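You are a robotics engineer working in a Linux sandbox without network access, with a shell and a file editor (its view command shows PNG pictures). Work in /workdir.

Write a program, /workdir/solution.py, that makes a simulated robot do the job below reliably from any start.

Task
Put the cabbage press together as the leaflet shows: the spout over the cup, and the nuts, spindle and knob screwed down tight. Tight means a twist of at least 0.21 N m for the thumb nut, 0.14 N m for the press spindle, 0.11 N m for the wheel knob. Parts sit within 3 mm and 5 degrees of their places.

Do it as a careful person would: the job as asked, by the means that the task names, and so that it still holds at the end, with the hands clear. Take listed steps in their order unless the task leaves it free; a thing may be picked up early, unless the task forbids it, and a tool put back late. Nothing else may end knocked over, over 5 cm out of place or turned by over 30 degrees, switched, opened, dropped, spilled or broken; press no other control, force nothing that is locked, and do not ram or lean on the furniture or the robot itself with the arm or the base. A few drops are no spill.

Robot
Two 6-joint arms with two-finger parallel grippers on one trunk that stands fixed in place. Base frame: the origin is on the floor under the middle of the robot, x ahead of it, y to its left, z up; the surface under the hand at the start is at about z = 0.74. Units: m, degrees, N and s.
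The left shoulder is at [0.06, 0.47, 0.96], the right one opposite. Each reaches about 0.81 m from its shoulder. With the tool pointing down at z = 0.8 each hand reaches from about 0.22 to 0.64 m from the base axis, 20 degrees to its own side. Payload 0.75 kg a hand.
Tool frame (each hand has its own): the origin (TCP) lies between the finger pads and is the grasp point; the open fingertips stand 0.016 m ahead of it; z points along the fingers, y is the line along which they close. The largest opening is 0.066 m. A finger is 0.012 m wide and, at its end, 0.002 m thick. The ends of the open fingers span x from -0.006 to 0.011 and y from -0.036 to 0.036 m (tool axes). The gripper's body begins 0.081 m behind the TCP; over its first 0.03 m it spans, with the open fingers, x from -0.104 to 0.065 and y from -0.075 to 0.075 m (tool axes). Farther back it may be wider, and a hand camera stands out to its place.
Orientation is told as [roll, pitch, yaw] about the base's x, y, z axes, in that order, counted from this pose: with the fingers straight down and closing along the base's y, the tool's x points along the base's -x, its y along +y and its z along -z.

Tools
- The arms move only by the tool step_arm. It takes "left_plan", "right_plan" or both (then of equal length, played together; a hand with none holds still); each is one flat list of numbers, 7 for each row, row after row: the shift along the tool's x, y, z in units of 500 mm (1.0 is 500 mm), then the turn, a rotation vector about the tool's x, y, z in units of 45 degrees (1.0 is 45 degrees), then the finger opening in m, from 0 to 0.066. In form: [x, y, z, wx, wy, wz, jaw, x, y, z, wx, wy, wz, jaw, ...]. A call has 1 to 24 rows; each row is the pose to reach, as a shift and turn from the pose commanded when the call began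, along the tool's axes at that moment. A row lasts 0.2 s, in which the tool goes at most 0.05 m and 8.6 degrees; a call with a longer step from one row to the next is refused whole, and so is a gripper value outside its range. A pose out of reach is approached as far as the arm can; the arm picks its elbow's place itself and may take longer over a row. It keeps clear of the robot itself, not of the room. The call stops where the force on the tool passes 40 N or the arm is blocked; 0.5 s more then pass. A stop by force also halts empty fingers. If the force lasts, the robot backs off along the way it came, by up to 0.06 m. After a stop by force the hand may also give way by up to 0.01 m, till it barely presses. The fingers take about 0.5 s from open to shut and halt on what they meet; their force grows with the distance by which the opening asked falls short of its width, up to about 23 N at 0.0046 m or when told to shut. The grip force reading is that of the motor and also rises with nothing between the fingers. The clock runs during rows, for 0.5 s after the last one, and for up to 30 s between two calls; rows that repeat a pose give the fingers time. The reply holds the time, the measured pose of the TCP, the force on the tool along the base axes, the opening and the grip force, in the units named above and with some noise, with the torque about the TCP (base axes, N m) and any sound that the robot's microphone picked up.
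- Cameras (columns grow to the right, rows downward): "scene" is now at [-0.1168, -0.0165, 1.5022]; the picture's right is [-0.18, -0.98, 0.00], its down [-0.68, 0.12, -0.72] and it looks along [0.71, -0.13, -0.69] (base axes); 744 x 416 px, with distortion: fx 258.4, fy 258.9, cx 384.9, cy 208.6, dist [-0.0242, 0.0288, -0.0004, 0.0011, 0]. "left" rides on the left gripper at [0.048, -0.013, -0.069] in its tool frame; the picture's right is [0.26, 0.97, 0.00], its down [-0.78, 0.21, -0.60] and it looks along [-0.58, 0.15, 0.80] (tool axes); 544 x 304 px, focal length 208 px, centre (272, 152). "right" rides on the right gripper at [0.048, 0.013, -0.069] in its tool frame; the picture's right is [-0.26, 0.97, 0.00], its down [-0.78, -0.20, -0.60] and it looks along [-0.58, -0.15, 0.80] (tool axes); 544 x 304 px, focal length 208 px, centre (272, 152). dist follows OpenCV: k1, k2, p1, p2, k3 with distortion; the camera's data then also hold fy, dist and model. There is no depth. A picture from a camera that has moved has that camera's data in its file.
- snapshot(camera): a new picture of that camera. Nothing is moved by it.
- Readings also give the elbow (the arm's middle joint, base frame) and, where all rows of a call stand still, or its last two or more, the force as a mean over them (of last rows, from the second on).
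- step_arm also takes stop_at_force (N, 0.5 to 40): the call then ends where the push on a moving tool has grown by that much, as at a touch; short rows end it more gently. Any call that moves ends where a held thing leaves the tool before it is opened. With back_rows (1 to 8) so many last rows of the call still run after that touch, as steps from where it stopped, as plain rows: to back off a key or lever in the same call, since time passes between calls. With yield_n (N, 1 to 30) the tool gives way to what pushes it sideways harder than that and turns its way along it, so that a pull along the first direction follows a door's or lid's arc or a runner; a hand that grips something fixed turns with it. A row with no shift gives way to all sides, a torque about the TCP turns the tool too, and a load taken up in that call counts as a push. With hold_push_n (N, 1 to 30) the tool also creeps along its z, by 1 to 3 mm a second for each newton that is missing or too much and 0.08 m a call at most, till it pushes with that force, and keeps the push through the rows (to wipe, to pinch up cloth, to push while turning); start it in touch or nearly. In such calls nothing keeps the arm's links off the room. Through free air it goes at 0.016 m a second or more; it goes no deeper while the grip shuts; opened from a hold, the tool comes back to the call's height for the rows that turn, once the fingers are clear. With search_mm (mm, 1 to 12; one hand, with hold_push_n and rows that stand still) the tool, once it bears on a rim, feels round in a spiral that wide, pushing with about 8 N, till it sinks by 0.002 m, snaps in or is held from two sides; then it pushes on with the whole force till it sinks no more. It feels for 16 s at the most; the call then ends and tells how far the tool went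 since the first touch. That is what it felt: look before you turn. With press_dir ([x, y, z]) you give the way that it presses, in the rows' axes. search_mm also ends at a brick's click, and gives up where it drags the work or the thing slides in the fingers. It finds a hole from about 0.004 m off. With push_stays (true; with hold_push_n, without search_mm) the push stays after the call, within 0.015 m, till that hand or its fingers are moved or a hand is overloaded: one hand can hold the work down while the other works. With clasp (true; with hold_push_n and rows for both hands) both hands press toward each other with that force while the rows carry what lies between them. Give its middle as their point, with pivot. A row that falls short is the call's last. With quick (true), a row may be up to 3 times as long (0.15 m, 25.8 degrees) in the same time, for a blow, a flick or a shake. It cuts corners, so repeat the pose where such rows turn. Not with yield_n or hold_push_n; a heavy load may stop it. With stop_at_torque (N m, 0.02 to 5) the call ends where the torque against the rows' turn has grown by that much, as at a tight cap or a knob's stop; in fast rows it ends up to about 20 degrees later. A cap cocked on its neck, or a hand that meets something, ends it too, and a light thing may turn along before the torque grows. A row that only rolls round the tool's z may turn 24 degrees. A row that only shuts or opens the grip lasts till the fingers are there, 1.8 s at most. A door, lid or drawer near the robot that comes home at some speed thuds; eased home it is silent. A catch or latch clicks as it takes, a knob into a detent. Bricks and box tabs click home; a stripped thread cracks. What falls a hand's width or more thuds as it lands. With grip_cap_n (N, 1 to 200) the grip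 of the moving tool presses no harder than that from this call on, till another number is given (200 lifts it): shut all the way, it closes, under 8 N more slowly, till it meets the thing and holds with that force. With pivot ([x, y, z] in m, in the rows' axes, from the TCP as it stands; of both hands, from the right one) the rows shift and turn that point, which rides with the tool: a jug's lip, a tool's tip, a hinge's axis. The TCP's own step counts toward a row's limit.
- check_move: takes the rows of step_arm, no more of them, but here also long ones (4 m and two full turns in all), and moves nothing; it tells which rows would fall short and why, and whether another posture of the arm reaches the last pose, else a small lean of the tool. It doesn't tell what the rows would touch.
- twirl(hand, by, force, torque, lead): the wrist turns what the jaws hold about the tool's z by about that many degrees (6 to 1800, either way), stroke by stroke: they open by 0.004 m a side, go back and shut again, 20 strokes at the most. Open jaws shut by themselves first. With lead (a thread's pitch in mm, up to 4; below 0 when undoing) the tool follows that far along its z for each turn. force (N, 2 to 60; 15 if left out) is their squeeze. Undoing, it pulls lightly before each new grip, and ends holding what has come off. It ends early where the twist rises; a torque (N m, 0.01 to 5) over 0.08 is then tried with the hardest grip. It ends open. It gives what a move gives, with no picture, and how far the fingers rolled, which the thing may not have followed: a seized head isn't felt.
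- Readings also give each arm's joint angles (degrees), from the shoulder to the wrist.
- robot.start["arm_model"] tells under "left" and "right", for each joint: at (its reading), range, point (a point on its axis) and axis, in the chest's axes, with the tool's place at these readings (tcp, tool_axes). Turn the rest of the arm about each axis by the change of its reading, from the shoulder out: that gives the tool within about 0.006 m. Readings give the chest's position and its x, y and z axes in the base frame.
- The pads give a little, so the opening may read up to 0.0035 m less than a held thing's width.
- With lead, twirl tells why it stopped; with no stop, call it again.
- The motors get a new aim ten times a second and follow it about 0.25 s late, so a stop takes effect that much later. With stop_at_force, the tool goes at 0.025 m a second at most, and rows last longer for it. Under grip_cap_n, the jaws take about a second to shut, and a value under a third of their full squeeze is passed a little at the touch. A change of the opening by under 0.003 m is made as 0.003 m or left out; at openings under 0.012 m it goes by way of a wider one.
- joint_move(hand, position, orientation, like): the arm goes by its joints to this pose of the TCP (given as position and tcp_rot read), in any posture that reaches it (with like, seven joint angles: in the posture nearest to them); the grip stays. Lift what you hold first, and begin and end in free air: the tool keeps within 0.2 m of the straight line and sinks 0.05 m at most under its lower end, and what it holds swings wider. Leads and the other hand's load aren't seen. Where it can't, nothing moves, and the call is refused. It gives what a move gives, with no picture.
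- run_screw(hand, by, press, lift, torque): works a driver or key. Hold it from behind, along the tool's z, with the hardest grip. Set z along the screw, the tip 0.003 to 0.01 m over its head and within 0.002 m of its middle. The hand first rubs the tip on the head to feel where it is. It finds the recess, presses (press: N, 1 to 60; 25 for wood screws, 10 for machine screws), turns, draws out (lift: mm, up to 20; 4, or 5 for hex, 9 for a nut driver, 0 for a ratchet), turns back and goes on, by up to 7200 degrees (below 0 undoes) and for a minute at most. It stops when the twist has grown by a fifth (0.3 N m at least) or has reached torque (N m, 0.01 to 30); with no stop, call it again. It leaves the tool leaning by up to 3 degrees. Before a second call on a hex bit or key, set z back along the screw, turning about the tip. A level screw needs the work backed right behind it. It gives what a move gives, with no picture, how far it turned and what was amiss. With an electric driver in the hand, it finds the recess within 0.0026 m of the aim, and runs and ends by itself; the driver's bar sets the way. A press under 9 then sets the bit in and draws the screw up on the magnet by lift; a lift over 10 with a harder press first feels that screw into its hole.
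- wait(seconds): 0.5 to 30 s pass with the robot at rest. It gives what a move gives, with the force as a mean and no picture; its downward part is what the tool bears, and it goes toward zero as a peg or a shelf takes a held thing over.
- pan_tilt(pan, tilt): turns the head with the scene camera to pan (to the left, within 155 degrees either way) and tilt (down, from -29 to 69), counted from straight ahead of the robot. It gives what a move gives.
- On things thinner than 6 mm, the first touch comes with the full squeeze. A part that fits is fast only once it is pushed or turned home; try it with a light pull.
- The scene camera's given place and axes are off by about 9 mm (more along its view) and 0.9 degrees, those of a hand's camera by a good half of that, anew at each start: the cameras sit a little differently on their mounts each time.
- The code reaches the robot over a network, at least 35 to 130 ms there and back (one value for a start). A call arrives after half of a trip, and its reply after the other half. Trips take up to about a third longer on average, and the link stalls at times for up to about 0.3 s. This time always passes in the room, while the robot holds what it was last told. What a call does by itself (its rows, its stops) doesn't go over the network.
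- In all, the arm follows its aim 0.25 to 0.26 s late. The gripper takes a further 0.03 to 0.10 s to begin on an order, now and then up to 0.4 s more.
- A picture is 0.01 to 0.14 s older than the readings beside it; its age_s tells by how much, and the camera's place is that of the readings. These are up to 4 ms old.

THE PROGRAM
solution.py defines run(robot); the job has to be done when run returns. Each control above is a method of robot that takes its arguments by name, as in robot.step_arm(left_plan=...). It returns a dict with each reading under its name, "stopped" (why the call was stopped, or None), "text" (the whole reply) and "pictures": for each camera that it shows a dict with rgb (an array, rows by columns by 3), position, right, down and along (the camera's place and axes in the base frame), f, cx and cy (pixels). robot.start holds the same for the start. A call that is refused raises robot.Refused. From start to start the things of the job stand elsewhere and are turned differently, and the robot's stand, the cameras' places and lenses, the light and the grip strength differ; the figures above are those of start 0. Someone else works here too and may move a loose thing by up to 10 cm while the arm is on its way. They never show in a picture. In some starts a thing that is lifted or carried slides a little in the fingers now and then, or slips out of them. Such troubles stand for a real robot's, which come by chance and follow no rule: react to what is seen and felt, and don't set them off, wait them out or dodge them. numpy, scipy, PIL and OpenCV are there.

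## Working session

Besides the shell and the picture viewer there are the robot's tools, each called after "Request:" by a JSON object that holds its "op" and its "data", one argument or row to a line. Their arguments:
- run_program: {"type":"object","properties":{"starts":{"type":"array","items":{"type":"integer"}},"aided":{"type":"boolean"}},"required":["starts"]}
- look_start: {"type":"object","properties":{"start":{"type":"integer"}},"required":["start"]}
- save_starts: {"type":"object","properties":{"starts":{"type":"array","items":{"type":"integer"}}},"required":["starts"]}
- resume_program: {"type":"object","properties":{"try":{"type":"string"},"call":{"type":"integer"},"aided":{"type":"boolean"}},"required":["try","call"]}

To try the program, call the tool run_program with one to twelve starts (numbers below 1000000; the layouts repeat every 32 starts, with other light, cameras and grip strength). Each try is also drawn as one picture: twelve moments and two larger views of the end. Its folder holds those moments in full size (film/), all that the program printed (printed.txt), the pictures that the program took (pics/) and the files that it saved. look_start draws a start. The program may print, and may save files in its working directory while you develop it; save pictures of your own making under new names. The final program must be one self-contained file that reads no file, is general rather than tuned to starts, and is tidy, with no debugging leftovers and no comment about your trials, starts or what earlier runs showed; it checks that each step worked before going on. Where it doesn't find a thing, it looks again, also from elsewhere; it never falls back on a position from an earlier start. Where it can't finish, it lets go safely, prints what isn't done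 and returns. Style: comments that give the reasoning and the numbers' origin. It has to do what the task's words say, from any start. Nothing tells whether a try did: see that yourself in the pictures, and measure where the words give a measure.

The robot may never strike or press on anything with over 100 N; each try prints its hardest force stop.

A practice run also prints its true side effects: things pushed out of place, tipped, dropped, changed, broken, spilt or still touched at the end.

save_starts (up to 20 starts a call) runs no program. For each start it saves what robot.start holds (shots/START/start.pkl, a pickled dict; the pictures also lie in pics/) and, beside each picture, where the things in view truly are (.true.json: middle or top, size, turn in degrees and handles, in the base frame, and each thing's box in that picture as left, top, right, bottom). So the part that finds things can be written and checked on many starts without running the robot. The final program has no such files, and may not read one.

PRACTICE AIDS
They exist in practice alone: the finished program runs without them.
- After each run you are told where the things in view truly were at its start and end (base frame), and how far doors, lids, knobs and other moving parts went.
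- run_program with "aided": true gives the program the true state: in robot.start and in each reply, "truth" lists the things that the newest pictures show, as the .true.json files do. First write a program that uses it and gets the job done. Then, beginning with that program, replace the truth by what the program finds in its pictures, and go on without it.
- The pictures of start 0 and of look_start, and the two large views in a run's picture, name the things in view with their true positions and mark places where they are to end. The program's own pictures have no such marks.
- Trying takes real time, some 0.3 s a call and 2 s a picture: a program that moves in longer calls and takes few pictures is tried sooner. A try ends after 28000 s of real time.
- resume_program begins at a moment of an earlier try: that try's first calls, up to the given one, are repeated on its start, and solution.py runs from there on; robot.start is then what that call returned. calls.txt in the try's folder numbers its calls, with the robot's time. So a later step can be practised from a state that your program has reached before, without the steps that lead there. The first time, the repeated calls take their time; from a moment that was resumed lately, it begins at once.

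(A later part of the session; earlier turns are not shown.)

```bash
cd /workdir; cat src/a_geometry.py src/b_chain.py src/c_pictures.py
```

```text
from collections import namedtuple

import cv2
import numpy as np
from scipy.ndimage import map_coordinates
from scipy.spatial import cKDTree
from scipy.spatial.transform import Rotation

# ----------------------------------------------------------------------------
# Geometry. Lengths are in m, a pose is a 4 x 4 matrix in the robot's base frame.
# ----------------------------------------------------------------------------

MM = 0.001
DEG = np.pi / 180
EX, EY, EZ = np.eye(3)
TABLE = 0.74                             # height of the work surface, from the task


def unit(v):
    return v / (np.linalg.norm(v, axis=-1, keepdims=True) + 1e-12)


def size(v):
    return float(np.linalg.norm(v))


def wrap(angle):
    return (angle + np.pi) % (2 * np.pi) - np.pi


def turn(vector):
    """The rotation matrix of a rotation vector."""
    return cv2.Rodrigues(np.asarray(vector, float))[0]


def turn_of(matrix):
    return Rotation.from_matrix(matrix[:3, :3]).as_rotvec()


def pose(place=(0, 0, 0), axes=np.eye(3)):
    T = np.zeros(np.broadcast_shapes(np.shape(place)[:-1], np.shape(axes)[:-2]) + (4, 4))
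    T[..., :3, :3], T[..., :3, 3], T[..., 3, 3] = axes, place, 1
    return T


def inverse(T):
    return pose(-T[:3, :3].T @ T[:3, 3], T[:3, :3].T)


def carry(T, points):
    return np.asarray(points) @ T[:3, :3].T + T[:3, 3]


def nudged(T, step):
    """T shifted by step[:3] and turned by step[3:] about its own origin, in outer axes."""
    return pose(T[:3, 3] + step[:3], turn(step[3:]) @ T[:3, :3])


def shifted(T, shift):
    return pose(T[..., :3, 3] + shift, T[..., :3, :3])


def step_between(A, B):
    """The step for which nudged(A, step) is B."""
    return np.r_[B[:3, 3] - A[:3, 3], turn_of(B[:3, :3] @ A[:3, :3].T)]


def passed_on(A, B):
    """The matrix that turns a nudge of pose A into that of pose B, which is fixed to it."""
    M = np.eye(6)
    M[:3, 3:] = np.cross(np.eye(3), B[:3, 3] - A[:3, 3]).T
    return M


def both(R):
    """The matrix that turns both halves of a nudge into other axes."""
    return np.kron(np.eye(2), R)


def doubt(shift, tilt):
    """The covariance of a nudge, from its deviations in mm and degrees."""
    return np.diag(np.r_[np.ones(3) * shift * MM, np.ones(3) * tilt * DEG] ** 2)


def standing(x, y, yaw=0.0, z=TABLE):
    return pose((x, y, z), turn(yaw * EZ))


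def yaw_of(T):
    return np.arctan2(T[1, 0], T[0, 0])


def lean_of(T):
    return np.arccos(np.clip(T[2, 2], -1, 1))


def slab(start, way, low, high):
    """The stretch of each ray that lies between two parallel planes."""
    way = np.where(np.abs(way) < 1e-9, 1e-9, way)
    a, b = (low - start) / way, (high - start) / way
    return np.minimum(a, b), np.maximum(a, b)


class Round:
    """A cylinder, cone or tube about its z axis; the measures are given in mm.

    edges names the outlines that show well in pictures: t top rim, b bottom rim,
    i and j top and bottom rim of the bore, s the two flanks.
    """

    def __init__(self, stuff, radius, z0, z1, edges='tbs', bore=0, top=None, at=(0, 0), axes=np.eye(3)):
        self.stuff, self.edges = stuff, edges
        self.r0, self.r1, self.bore = radius * MM, (top or radius) * MM, bore * MM
        self.z0, self.z1 = z0 * MM, z1 * MM
        self.frame = pose(np.r_[at, 0, 0][:3] * MM, axes)

    def outline(self, eye, spacing):
        """Points on the edges and flanks as seen from eye, each with its tangent."""
        rims = dict(t=(self.r1, self.z1), b=(self.r0, self.z0), i=(self.bore, self.z1), j=(self.bore, self.z0))
        for kind in self.edges:
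            if kind in rims:
                r, z = rims[kind]
                a = np.linspace(0, 2 * np.pi, int(np.clip(2 * np.pi * r / spacing, 12, 90)), endpoint=False)
                yield np.c_[r * np.cos(a), r * np.sin(a), z + 0 * a], np.c_[-np.sin(a), np.cos(a), 0 * a]
                continue
            slope = (self.r1 - self.r0) / (self.z1 - self.z0)
            ratio = (self.r0 + slope * (eye[2] - self.z0)) / (size(eye[:2]) + 1e-9)
            if abs(ratio) < 1:
                n = int(np.clip((self.z1 - self.z0) / spacing, 3, 40))
                z = self.z0 + (np.arange(n) + 0.5) / n * (self.z1 - self.z0)
                for a in np.arctan2(eye[1], eye[0]) + np.array([1, -1]) * np.arccos(ratio):
                    out = np.array([np.cos(a), np.sin(a), 0])
                    yield (np.outer(self.r0 + slope * (z - self.z0), out) + np.outer(z, EZ),
                           np.tile(unit(slope * out + EZ), (n, 1)))

    def cast(self, eye, rays):
        """How far each ray goes till it meets the solid, and the number of the face met."""
        def within(r, slope):
            r_eye, r_way = r + slope * (eye[2] - self.z0), slope * rays[:, 2]
            a = np.maximum(rays[:, 0] ** 2 + rays[:, 1] ** 2 - r_way ** 2, 1e-9)
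            b = rays[:, :2] @ eye[:2] - r_eye * r_way
            d = b * b - a * (eye[:2] @ eye[:2] - r_eye ** 2)
            root = np.sqrt(np.abs(d))
            return np.where(d > 0, (-b - root) / a, np.inf), np.where(d > 0, (-b + root) / a, -np.inf)

        near, far = slab(eye[2], rays[:, 2], self.z0, self.z1)
        enter, leave = within(self.r0, (self.r1 - self.r0) / (self.z1 - self.z0))
        face, near, far = (enter > near).astype(int), np.maximum(near, enter), np.minimum(far, leave)
        if self.bore:
            enter, leave = within(self.bore, 0)
            hollow = (near > enter) & (near < leave)
            face, near = np.where(hollow, 2, face), np.where(hollow, leave, near)
        return np.where((near < far) & (near > 0), near, np.inf), face

    def distance(self, points):
        r = np.hypot(points[..., 0], points[..., 1])
        across = np.maximum(r - max(self.r0, self.r1), self.bore - r if self.bore else -1)
        along = np.maximum(self.z0 - points[..., 2], points[..., 2] - self.z1)
        return np.hypot(np.maximum(across, 0), np.maximum(along, 0)) + np.minimum(np.maximum(across, along), 0)


class Block:
    """A box, given in mm; edges as for Round, with s for the upright ones."""

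    def __init__(self, stuff, xs, ys, zs, edges='tbs', axes=np.eye(3)):
        self.stuff, self.edges, self.frame = stuff, edges, pose(axes=axes)
        self.low, self.high = np.array([xs, ys, zs]).T * MM

    def outline(self, eye, spacing):
        (x0, y0, z0), (x1, y1, z1) = self.low, self.high
        ring = [(x0, y0), (x1, y0), (x1, y1), (x0, y1)]
        for a, b in zip(ring, ring[1:] + ring[:1]):
            lines = dict(t=((*a, z1), (*b, z1)), b=((*a, z0), (*b, z0)), s=((*a, z0), (*a, z1)))
            for p, q in (np.array(lines[kind]) for kind in self.edges):
                n = int(np.clip(size(q - p) / spacing, 2, 40))
                yield p + np.outer((np.arange(n) + 1) / (n + 1), q - p), np.tile(unit(q - p), (n, 1))

    def cast(self, eye, rays):
        near, far = slab(eye, rays, self.low, self.high)
        face, near, far = near.argmax(1), near.max(1), far.min(1)
        return np.where((near < far) & (near > 0), near, np.inf), face

    def distance(self, points):
        out = np.maximum(self.low - points, points - self.high)
        return np.linalg.norm(np.maximum(out, 0), axis=-1) + np.minimum(out.max(-1), 0)


class Wedge:
    """The solid between two level rectangles, each given as (x0, x1, y0, y1, z) in mm."""

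    def __init__(self, stuff, foot, tip, edges=True):
        self.stuff, self.frame = stuff, np.eye(4)
        foot, tip = (np.array([(x0, y0, z), (x1, y0, z), (x1, y1, z), (x0, y1, z)]) * MM
                     for x0, x1, y0, y1, z in (foot, tip))
        self.lines = [*zip(foot, tip), *zip(tip, np.roll(tip, 1, 0))] if edges else []
        self.normals = np.vstack([unit(np.cross(np.roll(foot, -1, 0) - foot, tip - foot)), -EZ, EZ])
        self.levels = (self.normals * np.vstack([foot, foot[0], tip[0]])).sum(1)
        self.corners = foot, tip

    def outline(self, eye, spacing):
        for p, q in self.lines:
            n = int(np.clip(size(q - p) / spacing, 1, 25))
            yield p + np.outer((np.arange(n) + 1) / (n + 1), q - p), np.tile(unit(q - p), (n, 1))

    def cast(self, eye, rays):
        closing = rays @ self.normals.T
        way = (self.levels - self.normals @ eye) / np.where(np.abs(closing) < 1e-9, 1e-9, closing)
        enter, far = np.where(closing < 0, way, -np.inf), np.where(closing >= 0, way, np.inf).min(1)
        near = enter.max(1)
        return np.where((near < far) & (near > 0), near, np.inf), enter.argmax(1)

    def distance(self, points):
        return (points @ self.normals.T - self.levels).max(-1)
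from rec import note, note_call, note_picture, checkpoint  #dev
from a_geometry import *

# ----------------------------------------------------------------------------
# The arms' kinematics, as robot.start["arm_model"] gives them. Joints, in radians:
# waist, shoulder, elbow, forearm roll, wrist pitch, wrist roll. All functions take
# one posture or an array of them.
# ----------------------------------------------------------------------------

HANDS = ('left', 'right')
OTHER = dict(left='right', right='left')
SHOULDER = dict(left=np.array([0.06, 0.47, 0.96]), right=np.array([0.06, -0.47, 0.96]))
UPPER_ARM, FOREARM, HAND = np.array([0.0595, 0, 0.3]), 0.3, 0.1997
REACH = size(UPPER_ARM) + FOREARM                                  # shoulder to wrist, stretched
# Inside the joints' ranges by more than their offsets; the wrist stays bent one way, so it never flips.
JOINT_LOW = np.array([-120, -60, 0, -85, 17, -166]) * DEG
JOINT_HIGH = np.array([120, 67, 150, 85, 120, 166]) * DEG
FINGERS_DOWN = np.diag([-1.0, 1.0, -1.0])


def about(axis, angles):
    """Rotation matrices about the x, y or z axis (0, 1, 2)."""
    c, s = np.cos(angles), np.sin(angles)
    i, j = (axis + 1) % 3, (axis + 2) % 3
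    R = np.zeros(np.shape(angles) + (3, 3))
    R[..., axis, axis], R[..., i, i], R[..., j, j], R[..., j, i], R[..., i, j] = 1, c, c, s, -s
    return R


def aimed(heading, tilt, roll=0.0):
    """Tool axes with the fingers tilted from straight down toward a heading."""
    return about(2, heading) @ about(1, -np.asarray(tilt)) @ FINGERS_DOWN @ about(2, roll)


def heading_to(hand, point):
    return np.arctan2(*(point - SHOULDER[hand])[1::-1])


def links(hand, q):
    """The poses of upper arm, forearm, rolled forearm, wrist and tool."""
    waist = about(2, q[..., 0])
    upper, fore = waist @ about(1, q[..., 1]), waist @ about(1, q[..., 1] + q[..., 2])
    rolled = fore @ about(2, q[..., 3])
    bent = rolled @ about(1, q[..., 4])
    elbow = SHOULDER[hand] + upper @ UPPER_ARM
    wrist = elbow + FOREARM * fore[..., 2]
    return (pose(SHOULDER[hand], upper), pose(elbow, fore), pose(wrist, rolled), pose(wrist, bent),
            pose(wrist + HAND * bent[..., 2], bent @ about(2, q[..., 5])))


def tool_at(hand, q):
    return links(hand, q)[-1]


def joints_for(hand, T):
    """The joints for a tool pose, and the reach that is left over (below 0: out of reach or range)."""
    wrist = T[..., :3, 3] - HAND * T[..., :3, 2] - SHOULDER[hand]
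    far, upper, crook = np.linalg.norm(wrist, axis=-1), size(UPPER_ARM), np.arctan2(*UPPER_ARM[::2])
    bend = np.arccos(np.clip((far ** 2 - upper ** 2 - FOREARM ** 2) / (2 * upper * FOREARM), -1, 1))
    waist = np.arctan2(wrist[..., 1], wrist[..., 0])
    rise = (np.arctan2(np.hypot(wrist[..., 0], wrist[..., 1]), wrist[..., 2])
            - np.arctan2(FOREARM * np.sin(bend), upper + FOREARM * np.cos(bend)))
    M = np.swapaxes(about(2, waist) @ about(1, rise + bend), -1, -2) @ T[..., :3, :3]
    q = np.stack([waist, rise - crook, bend + crook, np.arctan2(M[..., 1, 2], M[..., 0, 2]),
                  np.arccos(np.clip(M[..., 2, 2], -1, 1)), np.arctan2(M[..., 2, 1], -M[..., 2, 0])], -1)
    inside = np.minimum(q - JOINT_LOW, JOINT_HIGH - q).min(-1)
    return q, np.where(inside > 0, REACH - far, np.minimum(inside, REACH - far))


def jacobian(hand, q):
    """The tool's nudge for a small turn of each joint."""
    upper, fore, rolled, bent, tool = links(hand, q)
    axes = np.array([EZ, upper[:3, 1], fore[:3, 1], fore[:3, 2], rolled[:3, 1], bent[:3, 2]])
    levers = tool[:3, 3] - np.array([T[:3, 3] for T in (upper, upper, fore, fore, bent, bent)])
    return np.vstack([np.cross(axes, levers).T, axes.T])


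def read_pose(reading, hand):
    axes = Rotation.from_euler('xyz', reading[hand + '_tcp_rot'], degrees=True).as_matrix() @ FINGERS_DOWN
    return pose(reading[hand + '_position'], axes)
from a_geometry import *

# ----------------------------------------------------------------------------
# Pictures: finding the edges that a part's model foretells.
# ----------------------------------------------------------------------------

# Tint of each stuff as (red - green, yellow - blue) over brightness, with the table as grey.
TINT = dict(green=(-0.12, 0.05), red=(0.30, 0.15), brass=(0.09, 0.30), wood=(0.08, 0.14))
# Which of two grey stuffs is the brighter, where that does not depend on reflections.
SHADE = dict(black=-1, finger=-1, hole=-1, table=0, green=0, red=0, brass=0, wood=0)


def tint_of(rgb):
    r, g, b = np.moveaxis(rgb, -1, 0)
    return np.stack([r - g, (r + g) / 2 - b], -1) / (r + g + b + 0.1)[..., None]


class Picture:
    """One camera picture with its lens model."""

    def __init__(self, shot, balance=(1, 1, 1)):
        self.rgb = (shot['rgb'] * np.asarray(balance) / 255).astype(np.float32)
        self.focal = np.array([shot['f'], shot.get('fy', shot['f'])])
        self.centre = np.array([shot['cx'], shot['cy']]) - 0.5      # pixel centres are whole numbers
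        self.dist = np.array(shot.get('dist', np.zeros(5)), float)
        self.extent = np.array(self.rgb.shape[1::-1])
        u, _, v = np.linalg.svd(np.array([shot['right'], shot['down'], shot['along']]).T)
        self.told = pose(shot['position'], u @ v)
        self.maps = {}

    def pixels(self, points):
        """Where points, given in the camera's axes, show."""
        xy = np.clip(points[..., :2] / np.maximum(points[..., 2:], 1e-3), -3, 3)
        if self.dist.any():
            k1, k2, p1, p2, k3 = self.dist
            x, y = xy[..., :1], xy[..., 1:]
            rr = x * x + y * y
            xy = xy * (1 + rr * (k1 + rr * (k2 + rr * k3))) + np.concatenate(
                [2 * p1 * x * y + p2 * (rr + 2 * x * x), p1 * (rr + 2 * y * y) + 2 * p2 * x * y], -1)
        return xy * self.focal + self.centre

    def rays(self, pixels):
        """Unit rays through pixels, in the camera's axes."""
        xy = (pixels - self.centre) / self.focal
        for _ in range(6 if self.dist.any() else 0):
            xy = xy + 0.8 * (pixels - self.pixels(np.c_[xy, np.ones(len(xy))])) / self.focal
        return unit(np.c_[xy, np.ones(len(xy))])

    def inside(self, pixels, border=3):
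        return np.all((pixels > border) & (pixels < self.extent - 1 - border), -1)

    def sample(self, pixels, image=None):
        image = self.rgb if image is None else image
        return np.stack([map_coordinates(image[..., k], [pixels[..., 1], pixels[..., 0]], order=1, mode='nearest')
                         for k in range(image.shape[2])], -1)

    def slopes(self, blur):
        """Gradients along x and y of the two tints and of log brightness, at one scale."""
        if blur not in self.maps:
            soft = cv2.GaussianBlur(self.rgb, (0, 0), 0.7)
            layers = cv2.GaussianBlur(np.dstack([tint_of(soft), np.log(soft.mean(2) + 0.06)]), (0, 0), blur)
            gain = 2.5 * np.hypot(blur, 1.0)                       # a step of 1 then peaks at about 1
            self.maps[blur] = np.concatenate([np.gradient(layers, axis=a) for a in (1, 0)], -1) * gain
        return self.maps[blur]


def first_hits(solids, eye, rays):
    """For each ray the distance to the nearest of the (solid, pose) pairs, its index and face."""
    depth, which, face = np.full(len(rays), np.inf), np.full(len(rays), -1), np.zeros(len(rays), int)
    for k, (solid, T) in enumerate(solids):
        d, f = solid.cast(carry(inverse(T), eye), rays @ T[:3, :3])
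        nearer = d < depth
        depth[nearer], which[nearer], face[nearer] = d[nearer], k, f[nearer]
    return depth, which, face


class Edges:
    """The visible edge points of some solids, and what should lie on their two sides."""

    def __init__(self, picture, camera, own, others=(), spacing=5.0):
        self.picture, eye, to_camera = picture, camera[:3, 3], inverse(camera)
        points, tangents, lines, owners = [np.zeros((0, 3))], [np.zeros((0, 3))], [], []
        for k, (solid, T) in enumerate(own):
            step = spacing * max(size(T[:3, 3] - eye), 0.06) / picture.focal[0]
            for p, t in solid.outline(carry(inverse(T), eye), step):
                lines += [len(points)] * len(p)
                owners += [k] * len(p)
                points.append(carry(T, p))
                tangents.append(t @ T[:3, :3].T)
        points, tangents = np.vstack(points), np.vstack(tangents)
        local = carry(to_camera, points)
        at = picture.pixels(local)
        along = picture.pixels(carry(to_camera, points + 1e-4 * tangents)) - at
        keep = (local[:, 2] > 0.015) & picture.inside(at)
        points, at, normal = points[keep], at[keep], unit(along[keep])[:, ::-1] * [1, -1]
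        lines, owners = np.array(lines, int)[keep], np.array(owners, int)[keep]

        # An edge shows if nothing hides it and the rays just beside it meet different faces.
        solids, reach = [*own, *others], np.linalg.norm(points - eye, axis=1)
        rays = picture.rays(np.vstack([at, at - normal, at + normal, at - 3 * normal, at + 3 * normal]))
        depth, which, face = (a.reshape(5, -1) for a in first_hits(solids, eye, rays @ camera[:3, :3].T))
        flank = np.array([k < len(own) and isinstance(s, Round) for k, (s, _) in enumerate(solids)] + [False])
        grazing = (which[1] != which[2]) & flank[which[0]] & (which[0] == owners) & (face[0] == 1)
        seen = depth[0] > reach - np.where(grazing, 4 * MM, 1.5 * MM)
        seen &= (which[1] != which[2]) | (face[1] != face[2])
        seen &= (which[1] == owners) | (which[2] == owners)
        seen &= np.all((which < len(own)) | (depth > reach - 3 * MM), 0)
        stuffs = np.array([s.stuff for s, _ in solids] + ['table'], object)[which[1:3]]
        bored = np.array([0 < getattr(s, 'bore', 0) < 7 * MM for s, _ in solids] + [False])
        stuffs[bored[which[1:3]] & (face[1:3] == 2)] = 'hole'
        self.points, self.at, self.normal = points[seen], at[seen], normal[seen]
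        self.lines, self.owners = lines[seen], owners[seen]
        sides = list(zip(*stuffs[:, seen]))
        self.tint = np.array([np.subtract(TINT.get(b, (0, 0)), TINT.get(a, (0, 0))) * ('hole' not in (a, b))
                              for a, b in sides]).reshape(-1, 2)
        self.shade = np.array([SHADE[b] - SHADE[a] if a in SHADE and b in SHADE else 0 for a, b in sides])
        self.tinted = np.linalg.norm(self.tint, axis=1) > 0.05

    def __len__(self):
        return len(self.points)

    def agreement(self, tint, shade):
        """From 0 to 1: how well steps in tint and log brightness suit each edge. Last axis: the edges."""
        by_tint = np.tanh(np.maximum((tint * unit(self.tint)).sum(-1), 0) / 0.06)
        by_shade = np.tanh(np.where(self.shade == 0, np.abs(shade), np.maximum(shade * self.shade, 0)) / 0.25)
        return np.where(self.tinted, by_tint, np.maximum(by_shade, 0.7 * np.tanh(
            np.linalg.norm(tint, axis=-1) / 0.1) * (self.shade == 0)))

    def support(self, pixels, blur):
        """Mean agreement of the edges for many trial places at once (trials x edges x 2)."""
        u = np.clip(np.rint(pixels).astype(int), 0, self.picture.extent - 1)
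        g = self.picture.slopes(blur)[u[..., 1], u[..., 0]]
        across = g[..., :3] * self.normal[:, :1] + g[..., 3:] * self.normal[:, 1:]
        along = g[..., :3] * self.normal[:, 1:] - g[..., 3:] * self.normal[:, :1]
        across = np.sign(across) * np.maximum(np.abs(across) - np.abs(along), 0)
        weight = np.where(self.tinted, 1.0, 0.6)
        return self.agreement(across[..., :2], across[..., 2]) @ weight / weight.sum()

    def measure(self, spread):
        """For each edge point, where the picture's edge lies along the normal (px) and how surely."""
        n = int(np.ceil(2.5 * spread + 2.5)) * 2
        offsets = np.arange(-n, n + 1) / 2
        line = self.at + offsets[:, None, None] * self.normal
        aside = self.normal[:, ::-1] * [1, -1]
        colour = sum(self.picture.sample(line + k * aside) for k in (-1, 0, 1)) / 3
        steep = np.linalg.norm(colour[4:-2] - colour[2:-4], axis=-1)
        before, after = colour[:-6], colour[6:]
        sure = self.agreement(tint_of(after) - tint_of(before),
                              np.log((after.mean(-1) + 0.06) / (before.mean(-1) + 0.06)))
        sure = (sure * np.tanh(steep / 0.04))[1:-1] * (steep[1:-1] >= steep[:-2]) * (steep[1:-1] > steep[2:])
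        bend = np.minimum(steep[:-2] - 2 * steep[1:-1] + steep[2:], -1e-6)
        place = offsets[4:-4, None] + np.clip((steep[:-2] - steep[2:]) / bend / 4, -0.5, 0.5)
        best = (sure * np.exp(-0.5 * (place / spread) ** 2)).argmax(0), np.arange(len(self))
        return place[best], sure[best]

    def motion(self, camera, origin):
        """How the pixels move (edges x 2 x 6) as the solids are nudged about origin."""
        to_camera = inverse(camera)
        flow = np.stack([self.picture.pixels(carry(to_camera, self.points + 1e-5 * e)) - self.at
                         for e in np.eye(3)], -1) / 1e-5
        return np.concatenate([flow, np.cross((self.points - origin)[:, None], flow)], -1)


def sweep(edges, motion, covariance, random):
    """The likeliest nudge of the solids, by ever narrower clouds of trials drawn from covariance."""
    values, vectors = np.linalg.eigh(covariance)
    root = vectors * np.sqrt(np.maximum(values, 0))
    flow = motion @ root
    mean, cloud = np.zeros(6), np.eye(6) * 1.3
    for count in (2500, 800, 600, 400, 400):
        width = np.sqrt(((flow @ cloud) ** 2).sum((1, 2)).mean())
        blur = 4 if width > 14 else 2 if width > 4 else 1
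        trials = mean + np.r_[np.zeros((1, 6)), random.normal(size=(count, 6))] @ cloud.T
        score = edges.support(edges.at + np.einsum('eij,tj->tei', flow, trials), blur)
        elite = trials[np.argsort(0.004 * (trials ** 2).sum(1) - score)[:max(count // 80, 10)]]
        mean = elite[0]
        cloud = np.linalg.cholesky(0.5 * np.cov(elite.T) + 0.08 * cloud @ cloud.T)
    return root @ mean
```

```bash
cd /workdir; cat src/d_shapes.py src/e_world.py src/f_sight.py
```

```text
from b_chain import *
from c_pictures import *

# ----------------------------------------------------------------------------
# Shapes, in mm, as measured in close-up pictures. A part's origin is the middle of its
# foot, with z up as it sits in the press.
# ----------------------------------------------------------------------------

ROD_Y, RING_X = 85, -78                  # from the pedestal's axis, with x away from the robot
ALONG_X = about(1, np.pi / 2)
SHAPES = dict(
    base=[Block('green', (-111.5, 59.3), (-104.4, 104.4), (3, 12.4)),
          Round('green', 45.3, 12.4, 45.6, top=40),
          Round('steel', 27.3, 12.4, 17.9, 'ti', bore=24.1, at=(RING_X, 0)),
          *[Round('steel', 3.6, 12.4, 152, 's', at=(0, y)) for y in (-ROD_Y, ROD_Y)],
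          *[Round('steel', 3.3, 152, 167, 'ts', at=(0, y)) for y in (-ROD_Y, ROD_Y)]],
    cup=[Round('white', 22.5, 1, 26, 'tis', bore=20.1, top=23.7), Round('white', 20.1, 0, 3, '')],
    pan=[Round('steel', 60, 3, 30, 'tis', bore=57.4), Round('steel', 57.4, 0, 8, ''),
         Round('steel', 42.4, 8, 13.3, 't'), Round('steel', 4, 60, 79, 'ts', at=(0, 0, 8), axes=ALONG_X)],
    basket=[Round('wood', 48.3, 1, 62, 'tijs', bore=43.6)],
    plunger=[Round('wood', 42.1, 1, 8.7), Round('steel', 10.3, 8.7, 65, 'ts')],
    sleeve=[Round('steel', 9.9, 0, 121, 'tbis', bore=3.9)],
    beam=[Block('green', (-103, 103), (-15.9, 15.9), (0.5, 16)),
          *[Round('hole', r, 15.9, 16.05, 't', at=(x, 0)) for x, r in ((-ROD_Y, 3.9), (0, 6.3), (ROD_Y, 3.9))]],
    nut=[Round('brass', 14.6, 4.9, 15, 'tbsi', bore=4.5), Round('brass', 9, 0, 4.9, '')],
    spindle=[Round('steel', 6, 0, 33, 'bs'), Round('brass', 14, 33, 50), Round('steel', 4, 50, 82, 'ts')],
    wheel=[Round('red', 45.8, 2.6, 10.1, 'tbijs', bore=37.8), Round('red', 11.9, 0, 14, 'ti', bore=4.2),
           *[Round('red', 3.2, 12, 38, 's', at=(0, 0, 6.5), axes=about(2, a * DEG) @ ALONG_X) for a in (0, 120, 240)]],
    knob=[Round('black', 12.6, 0.5, 17.9), Round('black', 12.6, 17.9, 23, 'ts', top=7.9)],
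    board=[Block('wood', (-84.7, 84.7), (-29.6, 29.6), (0, 11.3)), Round('wood', 14, 11.3, 36, 'ti', bore=7.1, at=(55, 0))],
    leaflet=[Wedge('paper', (0, 193, -210, 210, 0), (96, 97, -210, 210, 265))])


def kind_of(name):
    return name.split()[0]


def finger(side):
    """One finger of the shut gripper: its tapered end, whose edges show well, and its root."""
    def level(x0, x1, inner, outer, z):
        return (x0, x1, *sorted((side * inner, side * outer)), z)
    return [Wedge('finger', level(-15.4, 16.6, 3.8, 19.9, -25), level(-1.35, 8.95, 0, 0.1, 15.5)),
            Wedge('finger', level(-27, 35, 6, 25, -58), level(-16, 19, 3.8, 21, -25), edges=False),
            Wedge('finger', level(-22, 28, 6, 26, -81), level(-27, 35, 6, 25, -58), edges=False)]


FINGERS = {side: finger(side) for side in (1, -1)}
RAIL = Block('black', (-25, 25), (-75, 75), (-102, -81), '')
MOTOR = Block('black', (-28, 28), (-32, 32), (-165, -102), '')
CAMERA = Block('black', (25, 65), (-28, 28), (-98, -66), '')
BRACKET = Block('black', (-104, -25), (-24, 24), (-150, -81), '')
WRIST, LOWER_ARM, UPPER = Round('black', 38, -30, 60, ''), Round('black', 38, -300, 0, ''), Round('black', 45, 0, 300, '')
PLATFORM = Block('black', (-300, 175), (-700, 700), (500, 835), '')      # what the arms stand on


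def finger_balls():
    """Balls that fill the +y finger, with its pad; a row is x, y, z and radius."""
    zs = (-75, -58, -40, -25, -14, -5, 2, 7, 11, 14.5)
    low, high = np.interp(zs, (-58, -25, 0, 16), (-27, -16, -7, -6)), np.interp(zs, (-58, -25, 16), (35, 19, 9.5))
    inner, outer = np.interp(zs, (-58, -25, -5), (6, 3.8, 0)), np.interp(zs, (-58, -25, 16), (26, 20.5, 2))
    return np.array([(x, (a + b) / 2, z, (b - a) / 2) for z, x0, x1, a, b in zip(zs, low, high, inner, outer)
                     for x in np.linspace(x0 + (b - a) / 2, x1 - (b - a) / 2, 4)]) * MM


def block_balls(block, radius):
    grid = [np.linspace(a + 0.7 * radius, b - 0.7 * radius, max(round((b - a) / (1.5 * radius)), 1))
            for a, b in zip(block.low, block.high)]
    return np.array([(x, y, z, radius) for x in grid[0] for y in grid[1] for z in grid[2]])


def skin_balls(kind, pitch=11 * MM):
    """Balls that cover a part's surface."""
    grid = np.stack(np.meshgrid(*[np.arange(-20, 26) * pitch] * 3), -1).reshape(-1, 3)
    off = np.min([solid.distance(carry(inverse(solid.frame), grid)) for solid in SHAPES[kind]], 0)
    near = np.abs(off) < 0.5 * pitch
    return np.c_[grid[near], np.maximum(1 * MM - off[near], 0)]


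FINGER_BALLS = finger_balls()
BODY_BALLS = np.vstack([block_balls(RAIL, 17 * MM), block_balls(MOTOR, 24 * MM),
                        block_balls(CAMERA, 16 * MM), block_balls(BRACKET, 19 * MM)])
SKIN = {kind: skin_balls(kind) for kind in SHAPES}
# The middle and radius of a ball round each part.
MIDDLE = {kind: (balls[:, :3].min(0) + balls[:, :3].max(0)) / 2 for kind, balls in SKIN.items()}
BOUND = {kind: np.linalg.norm(balls[:, :3] - MIDDLE[kind], axis=1).max() + 8 * MM for kind, balls in SKIN.items()}
from d_shapes import *

# ----------------------------------------------------------------------------
# What is known: one Kalman filter over the arms' errors, the cameras' mounts and the parts.
# ----------------------------------------------------------------------------

# The tool lies some mm and some degrees off its reading; nearly all of that is a fixed
# offset of each joint. The rest, the slop, changes over about a hand's breadth of travel.
SLOP, SLOP_TRAVEL = doubt(0.6, 0.2), 0.15
MODEL_ERROR = doubt(0.15, 0.25)          # no picture places a part better than its shape is known


class World:
    """A tree of frames. Each has a pose in its parent's frame and six rows of the covariance."""

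    def __init__(self, start):
        self.poses, self.parents, self.rows, self.cov = {}, {}, {}, np.zeros((0, 0))
        self.joints, self.offsets, self.slop, self.opening = {}, {}, {}, {}
        self.random = np.random.default_rng(0)
        for hand in HANDS:
            tool = read_pose(start, hand)
            self.joints[hand], self.offsets[hand], self.slop[hand] = joints_for(hand, tool)[0], np.zeros(6), np.zeros(6)
            back = np.linalg.inv(jacobian(hand, np.array([0, 20, 70, 0, 90, 0]) * DEG))
            self.reserve(hand + ' offsets', back @ doubt(4, 3) @ back.T + np.eye(6) * (0.4 * DEG) ** 2)
            self.reserve(hand, SLOP)
            self.add(hand + ' camera', inverse(tool) @ Picture(start['pictures'][hand]).told, doubt(4.5, 0.5), hand)
        self.update(start)

    def reserve(self, name, cov):
        if name not in self.rows:
            self.rows[name] = slice(len(self.cov), len(self.cov) + 6)
            self.cov = np.pad(self.cov, (0, 6))
        rows = self.rows[name]
        self.cov[rows], self.cov[:, rows] = 0, 0
        self.cov[rows, rows] = cov

    def add(self, name, T, cov, parent=None):
        self.reserve(name, cov)
        self.poses[name], self.parents[name] = T, parent

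    def update(self, reading):
        """Follow the arms' readings."""
        for hand in HANDS:
            tool, rows = read_pose(reading, hand), self.rows[hand]
            step = step_between(tool_at(hand, self.joints[hand]), tool)
            kept = np.exp(-(size(step[:3]) + 0.1 * size(step[3:])) / SLOP_TRAVEL)
            self.slop[hand] *= kept
            self.cov[rows] *= kept
            self.cov[:, rows] *= kept
            self.cov[rows, rows] += (1 - kept ** 2) * SLOP
            self.joints[hand], self.opening[hand] = joints_for(hand, tool)[0], reading[hand + '_gripper_width']

    def posture(self, hand):
        return self.joints[hand] + self.offsets[hand]

    def at(self, name):
        """The best guess of a frame's true pose."""
        if name in HANDS:
            return nudged(tool_at(name, self.posture(name)), self.slop[name])
        return np.eye(4) if name is None else self.at(self.parents[name]) @ self.poses[name]

    def leverage(self, name):
        """How a frame is nudged by each of the filter's unknowns."""
        J = np.zeros((6, len(self.cov)))
        if name in HANDS:
            J[:, self.rows[name + ' offsets']], J[:, self.rows[name]] = jacobian(name, self.posture(name)), np.eye(6)
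        elif name is not None:
            above = self.at(self.parents[name])
            J = passed_on(above, self.at(name)) @ self.leverage(self.parents[name])
            J[:, self.rows[name]] += both(above[:3, :3])
        return J

    def relative(self, name, other):
        """The same, as seen from another frame."""
        return self.leverage(name) - passed_on(self.at(other), self.at(name)) @ self.leverage(other)

    def spread(self, name, other=None):
        J = self.relative(name, other)
        return J @ self.cov @ J.T

    def attach(self, name, parent):
        """From now on the part rides with that parent."""
        change = np.eye(len(self.cov))
        change[self.rows[name]] = both(self.at(parent)[:3, :3].T) @ self.relative(name, parent)
        self.cov = change @ self.cov @ change.T
        self.poses[name], self.parents[name] = inverse(self.at(parent)) @ self.at(name), parent

    def loosen(self, name, cov, step=np.zeros(6)):
        """The part has moved by about that step; both are in the base frame's axes."""
        inner = both(self.at(self.parents[name])[:3, :3].T)
        self.cov[self.rows[name], self.rows[name]] += inner @ cov @ inner.T
        self.poses[name] = nudged(self.poses[name], inner @ step)

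    def absorb(self, J, weight, pull):
        """Take in a measurement of J @ unknowns, given by its weight matrix and weighted value."""
        gain = self.cov @ J.T @ np.linalg.inv(np.eye(len(J)) + weight @ J @ self.cov @ J.T)
        change = gain @ pull
        self.cov -= gain @ weight @ J @ self.cov
        self.cov = (self.cov + self.cov.T) / 2
        for hand in HANDS:
            self.offsets[hand] += change[self.rows[hand + ' offsets']]
            self.slop[hand] += change[self.rows[hand]]
        for name, T in self.poses.items():
            self.poses[name] = nudged(T, change[self.rows[name]])

    def assume(self, name, other, T, ways, deviations):
        """Contact tells that the part lies at pose T, seen from other, along the given nudges."""
        ways, weight = np.atleast_2d(ways), np.diag(np.asarray(deviations, float) ** -2)
        self.absorb(ways @ self.relative(name, other), weight, weight @ ways @ step_between(self.at(name), T))

    def parts(self):
        return [name for name in self.poses if kind_of(name) in SHAPES]

    def held(self, hand):
        return next((name for name in self.parts() if self.parents[name] == hand), None)

    def solids(self, name, T=None):
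        """(solid, pose) pairs of a part, or of a hand's fingers."""
        T = self.at(name) if T is None else T
        if name in HANDS:
            return [(solid, T @ pose(side * EY * self.opening[name] / 2)) for side in FINGERS for solid in FINGERS[side]]
        return [(solid, T @ solid.frame) for solid in SHAPES[kind_of(name)]]

    def scenery(self, eye, name):
        """All else that may hide a thing or lie behind it."""
        pairs = [pair for other in [*self.parts(), *HANDS] if other != name for pair in self.solids(other)]
        for hand in HANDS:
            if self.parents[eye] != hand:
                upper, _, rolled, bent, tool = links(hand, self.posture(hand))
                pairs += [(UPPER, upper @ pose(axes=about(1, np.arctan2(*UPPER_ARM[::2])))), (LOWER_ARM, rolled),
                          (WRIST, bent), *[(block, tool) for block in (RAIL, MOTOR, CAMERA, BRACKET)]]
        return pairs + [(PLATFORM, np.eye(4))]
from e_world import *

# ----------------------------------------------------------------------------
# Fitting a known part to a picture.
# ----------------------------------------------------------------------------


class Fit:
    """A part's shape fitted to one picture, starting from where the filter expects it."""

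    def __init__(self, world, eye, picture, name, extra=np.zeros((6, 6))):
        self.world, self.eye, self.picture, self.name = world, eye, picture, name
        self.camera, self.expected = world.at(eye), world.at(name)
        self.prior = world.spread(name, eye) + MODEL_ERROR + extra
        self.others = world.scenery(eye, name)
        self.step, self.quality, self.count = np.zeros(6), 0.0, 0

    def edges(self, spacing):
        T = nudged(self.expected, self.step)
        edges = Edges(self.picture, self.camera, self.world.solids(self.name, T), self.others, spacing)
        return edges, edges.motion(self.camera, T[:3, 3])

    def run(self):
        prior = self.prior
        for _ in range(3):
            edges, motion = self.edges(6)
            if len(edges) < 10:
                return self
            across = np.einsum('ei,eij->ej', edges.normal, motion)
            blur = np.sqrt(np.mean(np.einsum('ei,ij,ej->e', across, prior, across)))
            if blur < 1.6:
                break
            self.step += sweep(edges, motion, prior, self.world.random)
            prior = prior * min(0.1, (3 / blur) ** 2)
        for spreads in ((2.5, 2.0), (1.5, 1.2, 1.0)):
            edges, motion = self.edges(3)
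            if len(edges) < 15:
                return self
            across, built = np.einsum('ei,eij->ej', edges.normal, motion), self.step.copy()
            base = edges.at
            for spread in spreads:
                edges.at = base + motion @ (self.step - built)
                off, sure = edges.measure(spread)
                weight = sure / (1 + (off / (0.6 * spread)) ** 2) ** 2
                self.weight = across.T @ (across * weight[:, None]) / 0.8 ** 2
                self.pull = across.T @ (weight * off) / 0.8 ** 2 + self.weight @ self.step
                self.step = self.prior @ np.linalg.solve(np.eye(6) + self.weight @ self.prior, self.pull)
        self.shown = edges, off, weight
        self.quality, self.count = float(weight.mean()), len(edges)
        self.surprise = float(self.step @ np.linalg.solve(self.prior, self.step))
        return self

    def absorb(self):
        damp = np.linalg.inv(np.eye(6) + self.weight @ MODEL_ERROR)
        self.world.absorb(self.world.relative(self.name, self.eye), damp @ self.weight, damp @ self.pull)
```

```bash
cd /workdir; cat src/g_room.py src/g2_plans.py
```

```text
from f_sight import *

# ----------------------------------------------------------------------------
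# Room to move: the arms and what they carry are clouds of balls, the rest are solids.
# ----------------------------------------------------------------------------


def moved(T, balls):
    """Balls carried by one pose or by many."""
    centres = balls[:, :3] @ np.swapaxes(T[..., :3, :3], -1, -2) + T[..., None, :3, 3]
    return np.concatenate([centres, np.broadcast_to(balls[:, 3:], centres.shape[:-1] + (1,))], -1)


def finger_cloud(opening):
    one = FINGER_BALLS + [0, opening / 2, 0, 0]
    return np.vstack([one, one * [1, -1, 1, 1]])


def arm_cloud(hand, q, opening, load=None):
    """The balls of an arm in one posture or many; load is more balls, in the tool's frame."""
    _, _, rolled, bent, tool = links(hand, q)
    forearm = np.array([(0, 0, -z, 0.045) for z in np.arange(0, 0.31, 0.05)])
    in_tool = [finger_cloud(opening), BODY_BALLS] + ([] if load is None else [load])
    return np.concatenate([moved(tool, np.vstack(in_tool)), moved(rolled, forearm),
                           moved(bent, np.array([(0, 0, 0.04, 0.042)]))], -2)


class Room:
    """The things that one arm has to keep clear of. poses overrides where parts are; None leaves one out."""

    FAR = 0.04                           # gaps wider than this are all the same

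    def __init__(self, world, hand=None, poses=None, other=None, floor=True):
        poses = {**{name: world.at(name) for name in world.parts() if world.parents[name] not in HANDS}, **(poses or {})}
        self.parts = [(name, T) for name, T in poses.items() if T is not None]
        self.hand, self.other, self.floor = hand, other, floor

    def gaps(self, balls):
        """The free space round each cloud of balls (... x balls x 4)."""
        flat = balls.reshape(-1, 4)
        points, gap = flat[:, :3], np.full(len(flat), self.FAR)
        if self.floor:
            gap = np.minimum(gap, np.minimum(points[:, 2] - TABLE, PLATFORM.distance(points)) - flat[:, 3])
        for name, T in self.parts:
            kind = kind_of(name)
            near = np.flatnonzero(np.linalg.norm(points - carry(T, MIDDLE[kind]), axis=1) < BOUND[kind] + flat[:, 3] + self.FAR)
            if len(near):
                local = carry(inverse(T), points[near])
                off = np.min([solid.distance(carry(inverse(solid.frame), local)) for solid in SHAPES[kind]], 0)
                gap[near] = np.minimum(gap[near], off - flat[near, 3])
        if self.other is not None:
            apart = cKDTree(self.other[:, :3]).query(points, 6, distance_upper_bound=0.14)
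            radii = np.r_[self.other[:, 3], 0][apart[1]]
            gap = np.minimum(gap, (apart[0] - radii).min(1) - flat[:, 3])
        return gap.reshape(balls.shape[:-1]).min(-1)

    def around(self, T, opening, load=None):
        """The least free space round the arm at some tool poses."""
        return float(np.min(self.gaps(arm_cloud(self.hand, joints_for(self.hand, T)[0], opening, load))))
from g_room import *

# ----------------------------------------------------------------------------
# Choosing grips, and places to look from.
# ----------------------------------------------------------------------------

WIDE = 0.066
BACK_OFF = 0.04                          # the hand waits this far before a grip, and leaves as far after it
# How a part is gripped: width between the pads, distance of that spot from the part's axis, its
# heights with the best one first, and how far before the TCP it lies. The tips reach to 16.
HOLDS = dict(cup=(47, 0, (18,), 8), pan=(2.6, 58.7, (21,), 6), basket=(4.7, 46, (50,), 2),
             plunger=(20.6, 0, (54,), 5), sleeve=(19.8, 0, (104, 113, 90), 4), beam=(31.8, 0, (9,), 10),
             nut=(29, 0, (10,), 9), knob=(25.2, 0, (11,), 8), wheel=(8, 41.8, (7,), 11.5),
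             spindle=(28, 0, (41.5,), 9))


class Grips:
    """All ways to grip one kind of part, as tool poses in the part's frame."""

    def __init__(self, kind):
        width, radius, heights, ahead = HOLDS[kind]
        headings = np.arange(0, 360, 180 if kind == 'beam' else 15)
        shifts = (0, -15, 15, -30, 30) if kind == 'beam' else (0,)
        tilts = np.arange(-100, 101, 10) if radius == 0 else np.arange(-50, 51, 10)
        heading, self.tilt, level, shift = (a.ravel() for a in np.meshgrid(headings * DEG, tilts * DEG, range(len(heights)), shifts))
        axes = aimed(heading, self.tilt)
        sides = (1, -1) if radius else (0,)
        self.spot = np.vstack([(side * radius * axes[..., 1] + np.outer(np.take(heights, level), EZ) + np.outer(shift, EX)) * MM
                               for side in sides])
        axes, self.tilt = np.vstack([axes] * len(sides)), np.tile(self.tilt, len(sides))
        self.poses, self.width = pose(self.spot - ahead * MM * axes[..., 2], axes), width * MM
        # A spot beside the part's middle, or a tilt at a wall, lets the part swing in the fingers.
        self.cost = np.tile(0.2 * level + (shift / 25) ** 2, len(sides)) + (radius > 0) * (self.tilt / (30 * DEG)) ** 2
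        self.opening = min(self.width + 14 * MM, WIDE)


GRIPS = {kind: Grips(kind) for kind in HOLDS}


def backed_off(T, distance=BACK_OFF):
    """The tool drawn back from a grip, half along the fingers and half upward."""
    return shifted(T, distance * unit(EZ - T[..., :3, 2]))


def strain(hand, *poses):
    """How awkward the worst of these poses is; infinite where one is out of reach."""
    worst = 0
    for T in poses:
        q, spare = joints_for(hand, T)
        tilt = np.arccos(np.clip(-T[..., 2, 2], -1, 1))
        cost = ((tilt / (50 * DEG)) ** 2 + np.exp(-np.maximum(spare, 0) / 0.012) + 0.3 * (q[..., 3] / (60 * DEG)) ** 2
                + 0.15 * (q[..., 5] / np.pi) ** 2 + 0.5 * np.exp((JOINT_LOW[4] - q[..., 4]) / (10 * DEG)))
        worst = np.maximum(worst, np.where(spare > 4 * MM, cost, np.inf))
    return worst


class Stop:
    """One end of a move: where a part is taken up or set down, and how far straight up it goes from there."""

    def __init__(self, world, name, poses, rise, upright=False, elsewhere=None):
        self.name, self.poses, self.rise, self.upright = name, np.reshape(poses, (-1, 4, 4)), rise, upright
        self.world, self.elsewhere, self.known = world, elsewhere or {}, {}

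    def strains(self, hand, grips):
        """For each of the part's poses and each grip."""
        T = self.poses[:, None] @ grips
        cost = strain(hand, T, backed_off(T), shifted(T, self.rise * EZ))
        return np.where(T[..., 2, 2] < -0.9999, cost, np.inf) if self.upright else cost

    def crowding(self, hand, k, grip):
        """How tight it is for the hand there; infinite where it would touch something."""
        T = self.poses[k] @ grip
        key = hand, np.round(T, 4).tobytes()
            grips = GRIPS[kind_of(self.name)]
            way = np.array([T, backed_off(T, 0.3 * BACK_OFF), backed_off(T)])
            own = Room(self.world, hand, {**dict.fromkeys(self.world.parts()), self.name: self.poses[k]})
            gap = own.around(way, grips.opening)
            if gap > 0:
                room = Room(self.world, hand, {**self.elsewhere, self.name: None}, floor=False)
                gap = min(room.around(way, grips.opening), room.around(shifted(T, np.outer((0.5, 1), self.rise * EZ)), grips.width))
            self.known[key] = 2 * np.exp(-gap / (4 * MM)) if gap > 0.5 * MM else np.inf


Move = namedtuple('Move', 'cost hand grip goal')


def best_move(source, target, hands=HANDS, grips=None):
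    """The best hand and grip to bring a part from one stop to the other, or None."""
    table = GRIPS[kind_of(source.name)]
    poses, extra = (table.poses, table.cost) if grips is None else (np.array(grips), np.zeros(len(grips)))
    options = []
    for hand in hands:
        first = source.strains(hand, poses)[0] + extra
        usable = np.flatnonzero(np.isfinite(first))
        total = first[usable] + target.strains(hand, poses[usable])
        options += [(total[k, j], hand, usable[j], k) for k, j in np.argwhere(np.isfinite(total))]
    best = None
    for cost, hand, j, k in sorted(options):
        if best and cost > best.cost - 0.15:
            break
        cost += source.crowding(hand, 0, poses[j])
        cost += target.crowding(hand, k, poses[j]) if np.isfinite(cost) else 0
        if cost < (best.cost if best else np.inf):
            best = Move(cost, hand, poses[j], target.poses[k])
    return best


def viewpoints(world, hand, point, far, slant, heading=None):
    """Tool poses that show a point from about that far and that slant off the vertical, best first."""
    turns = np.meshgrid(heading_to(hand, point) + np.arange(-80, 81, 20) * DEG, np.arange(-40, 61, 10) * DEG,
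                        np.array([0, -50, 50, -100, 100, -150, 150]) * DEG, far * np.array([0.85, 1, 1.2, 1.5, 1.9]))
    around, tilt, roll, distance = (a.ravel() for a in turns)
    axes, camera = aimed(around, tilt, roll), world.poses[hand + ' camera']
    sight = axes @ camera[:3, :3] @ unit(np.array([0, -0.38, 1]))        # above the fingers in the picture
    T = pose(point - distance[:, None] * sight - axes @ camera[:3, 3], axes)
    q = joints_for(hand, T)[0]
    cost = (0.5 * strain(hand, T) + ((np.arccos(-sight[:, 2]) - slant) / (20 * DEG)) ** 2 + 6 * np.log(distance / far) ** 2
            + 0.2 * np.abs(q - world.posture(hand)).max(1))
    if heading is not None:
        cost += (wrap(np.arctan2(sight[:, 1], sight[:, 0]) - heading) / (35 * DEG)) ** 2
    return T[np.argsort(cost)[:np.isfinite(cost).sum()]]
```

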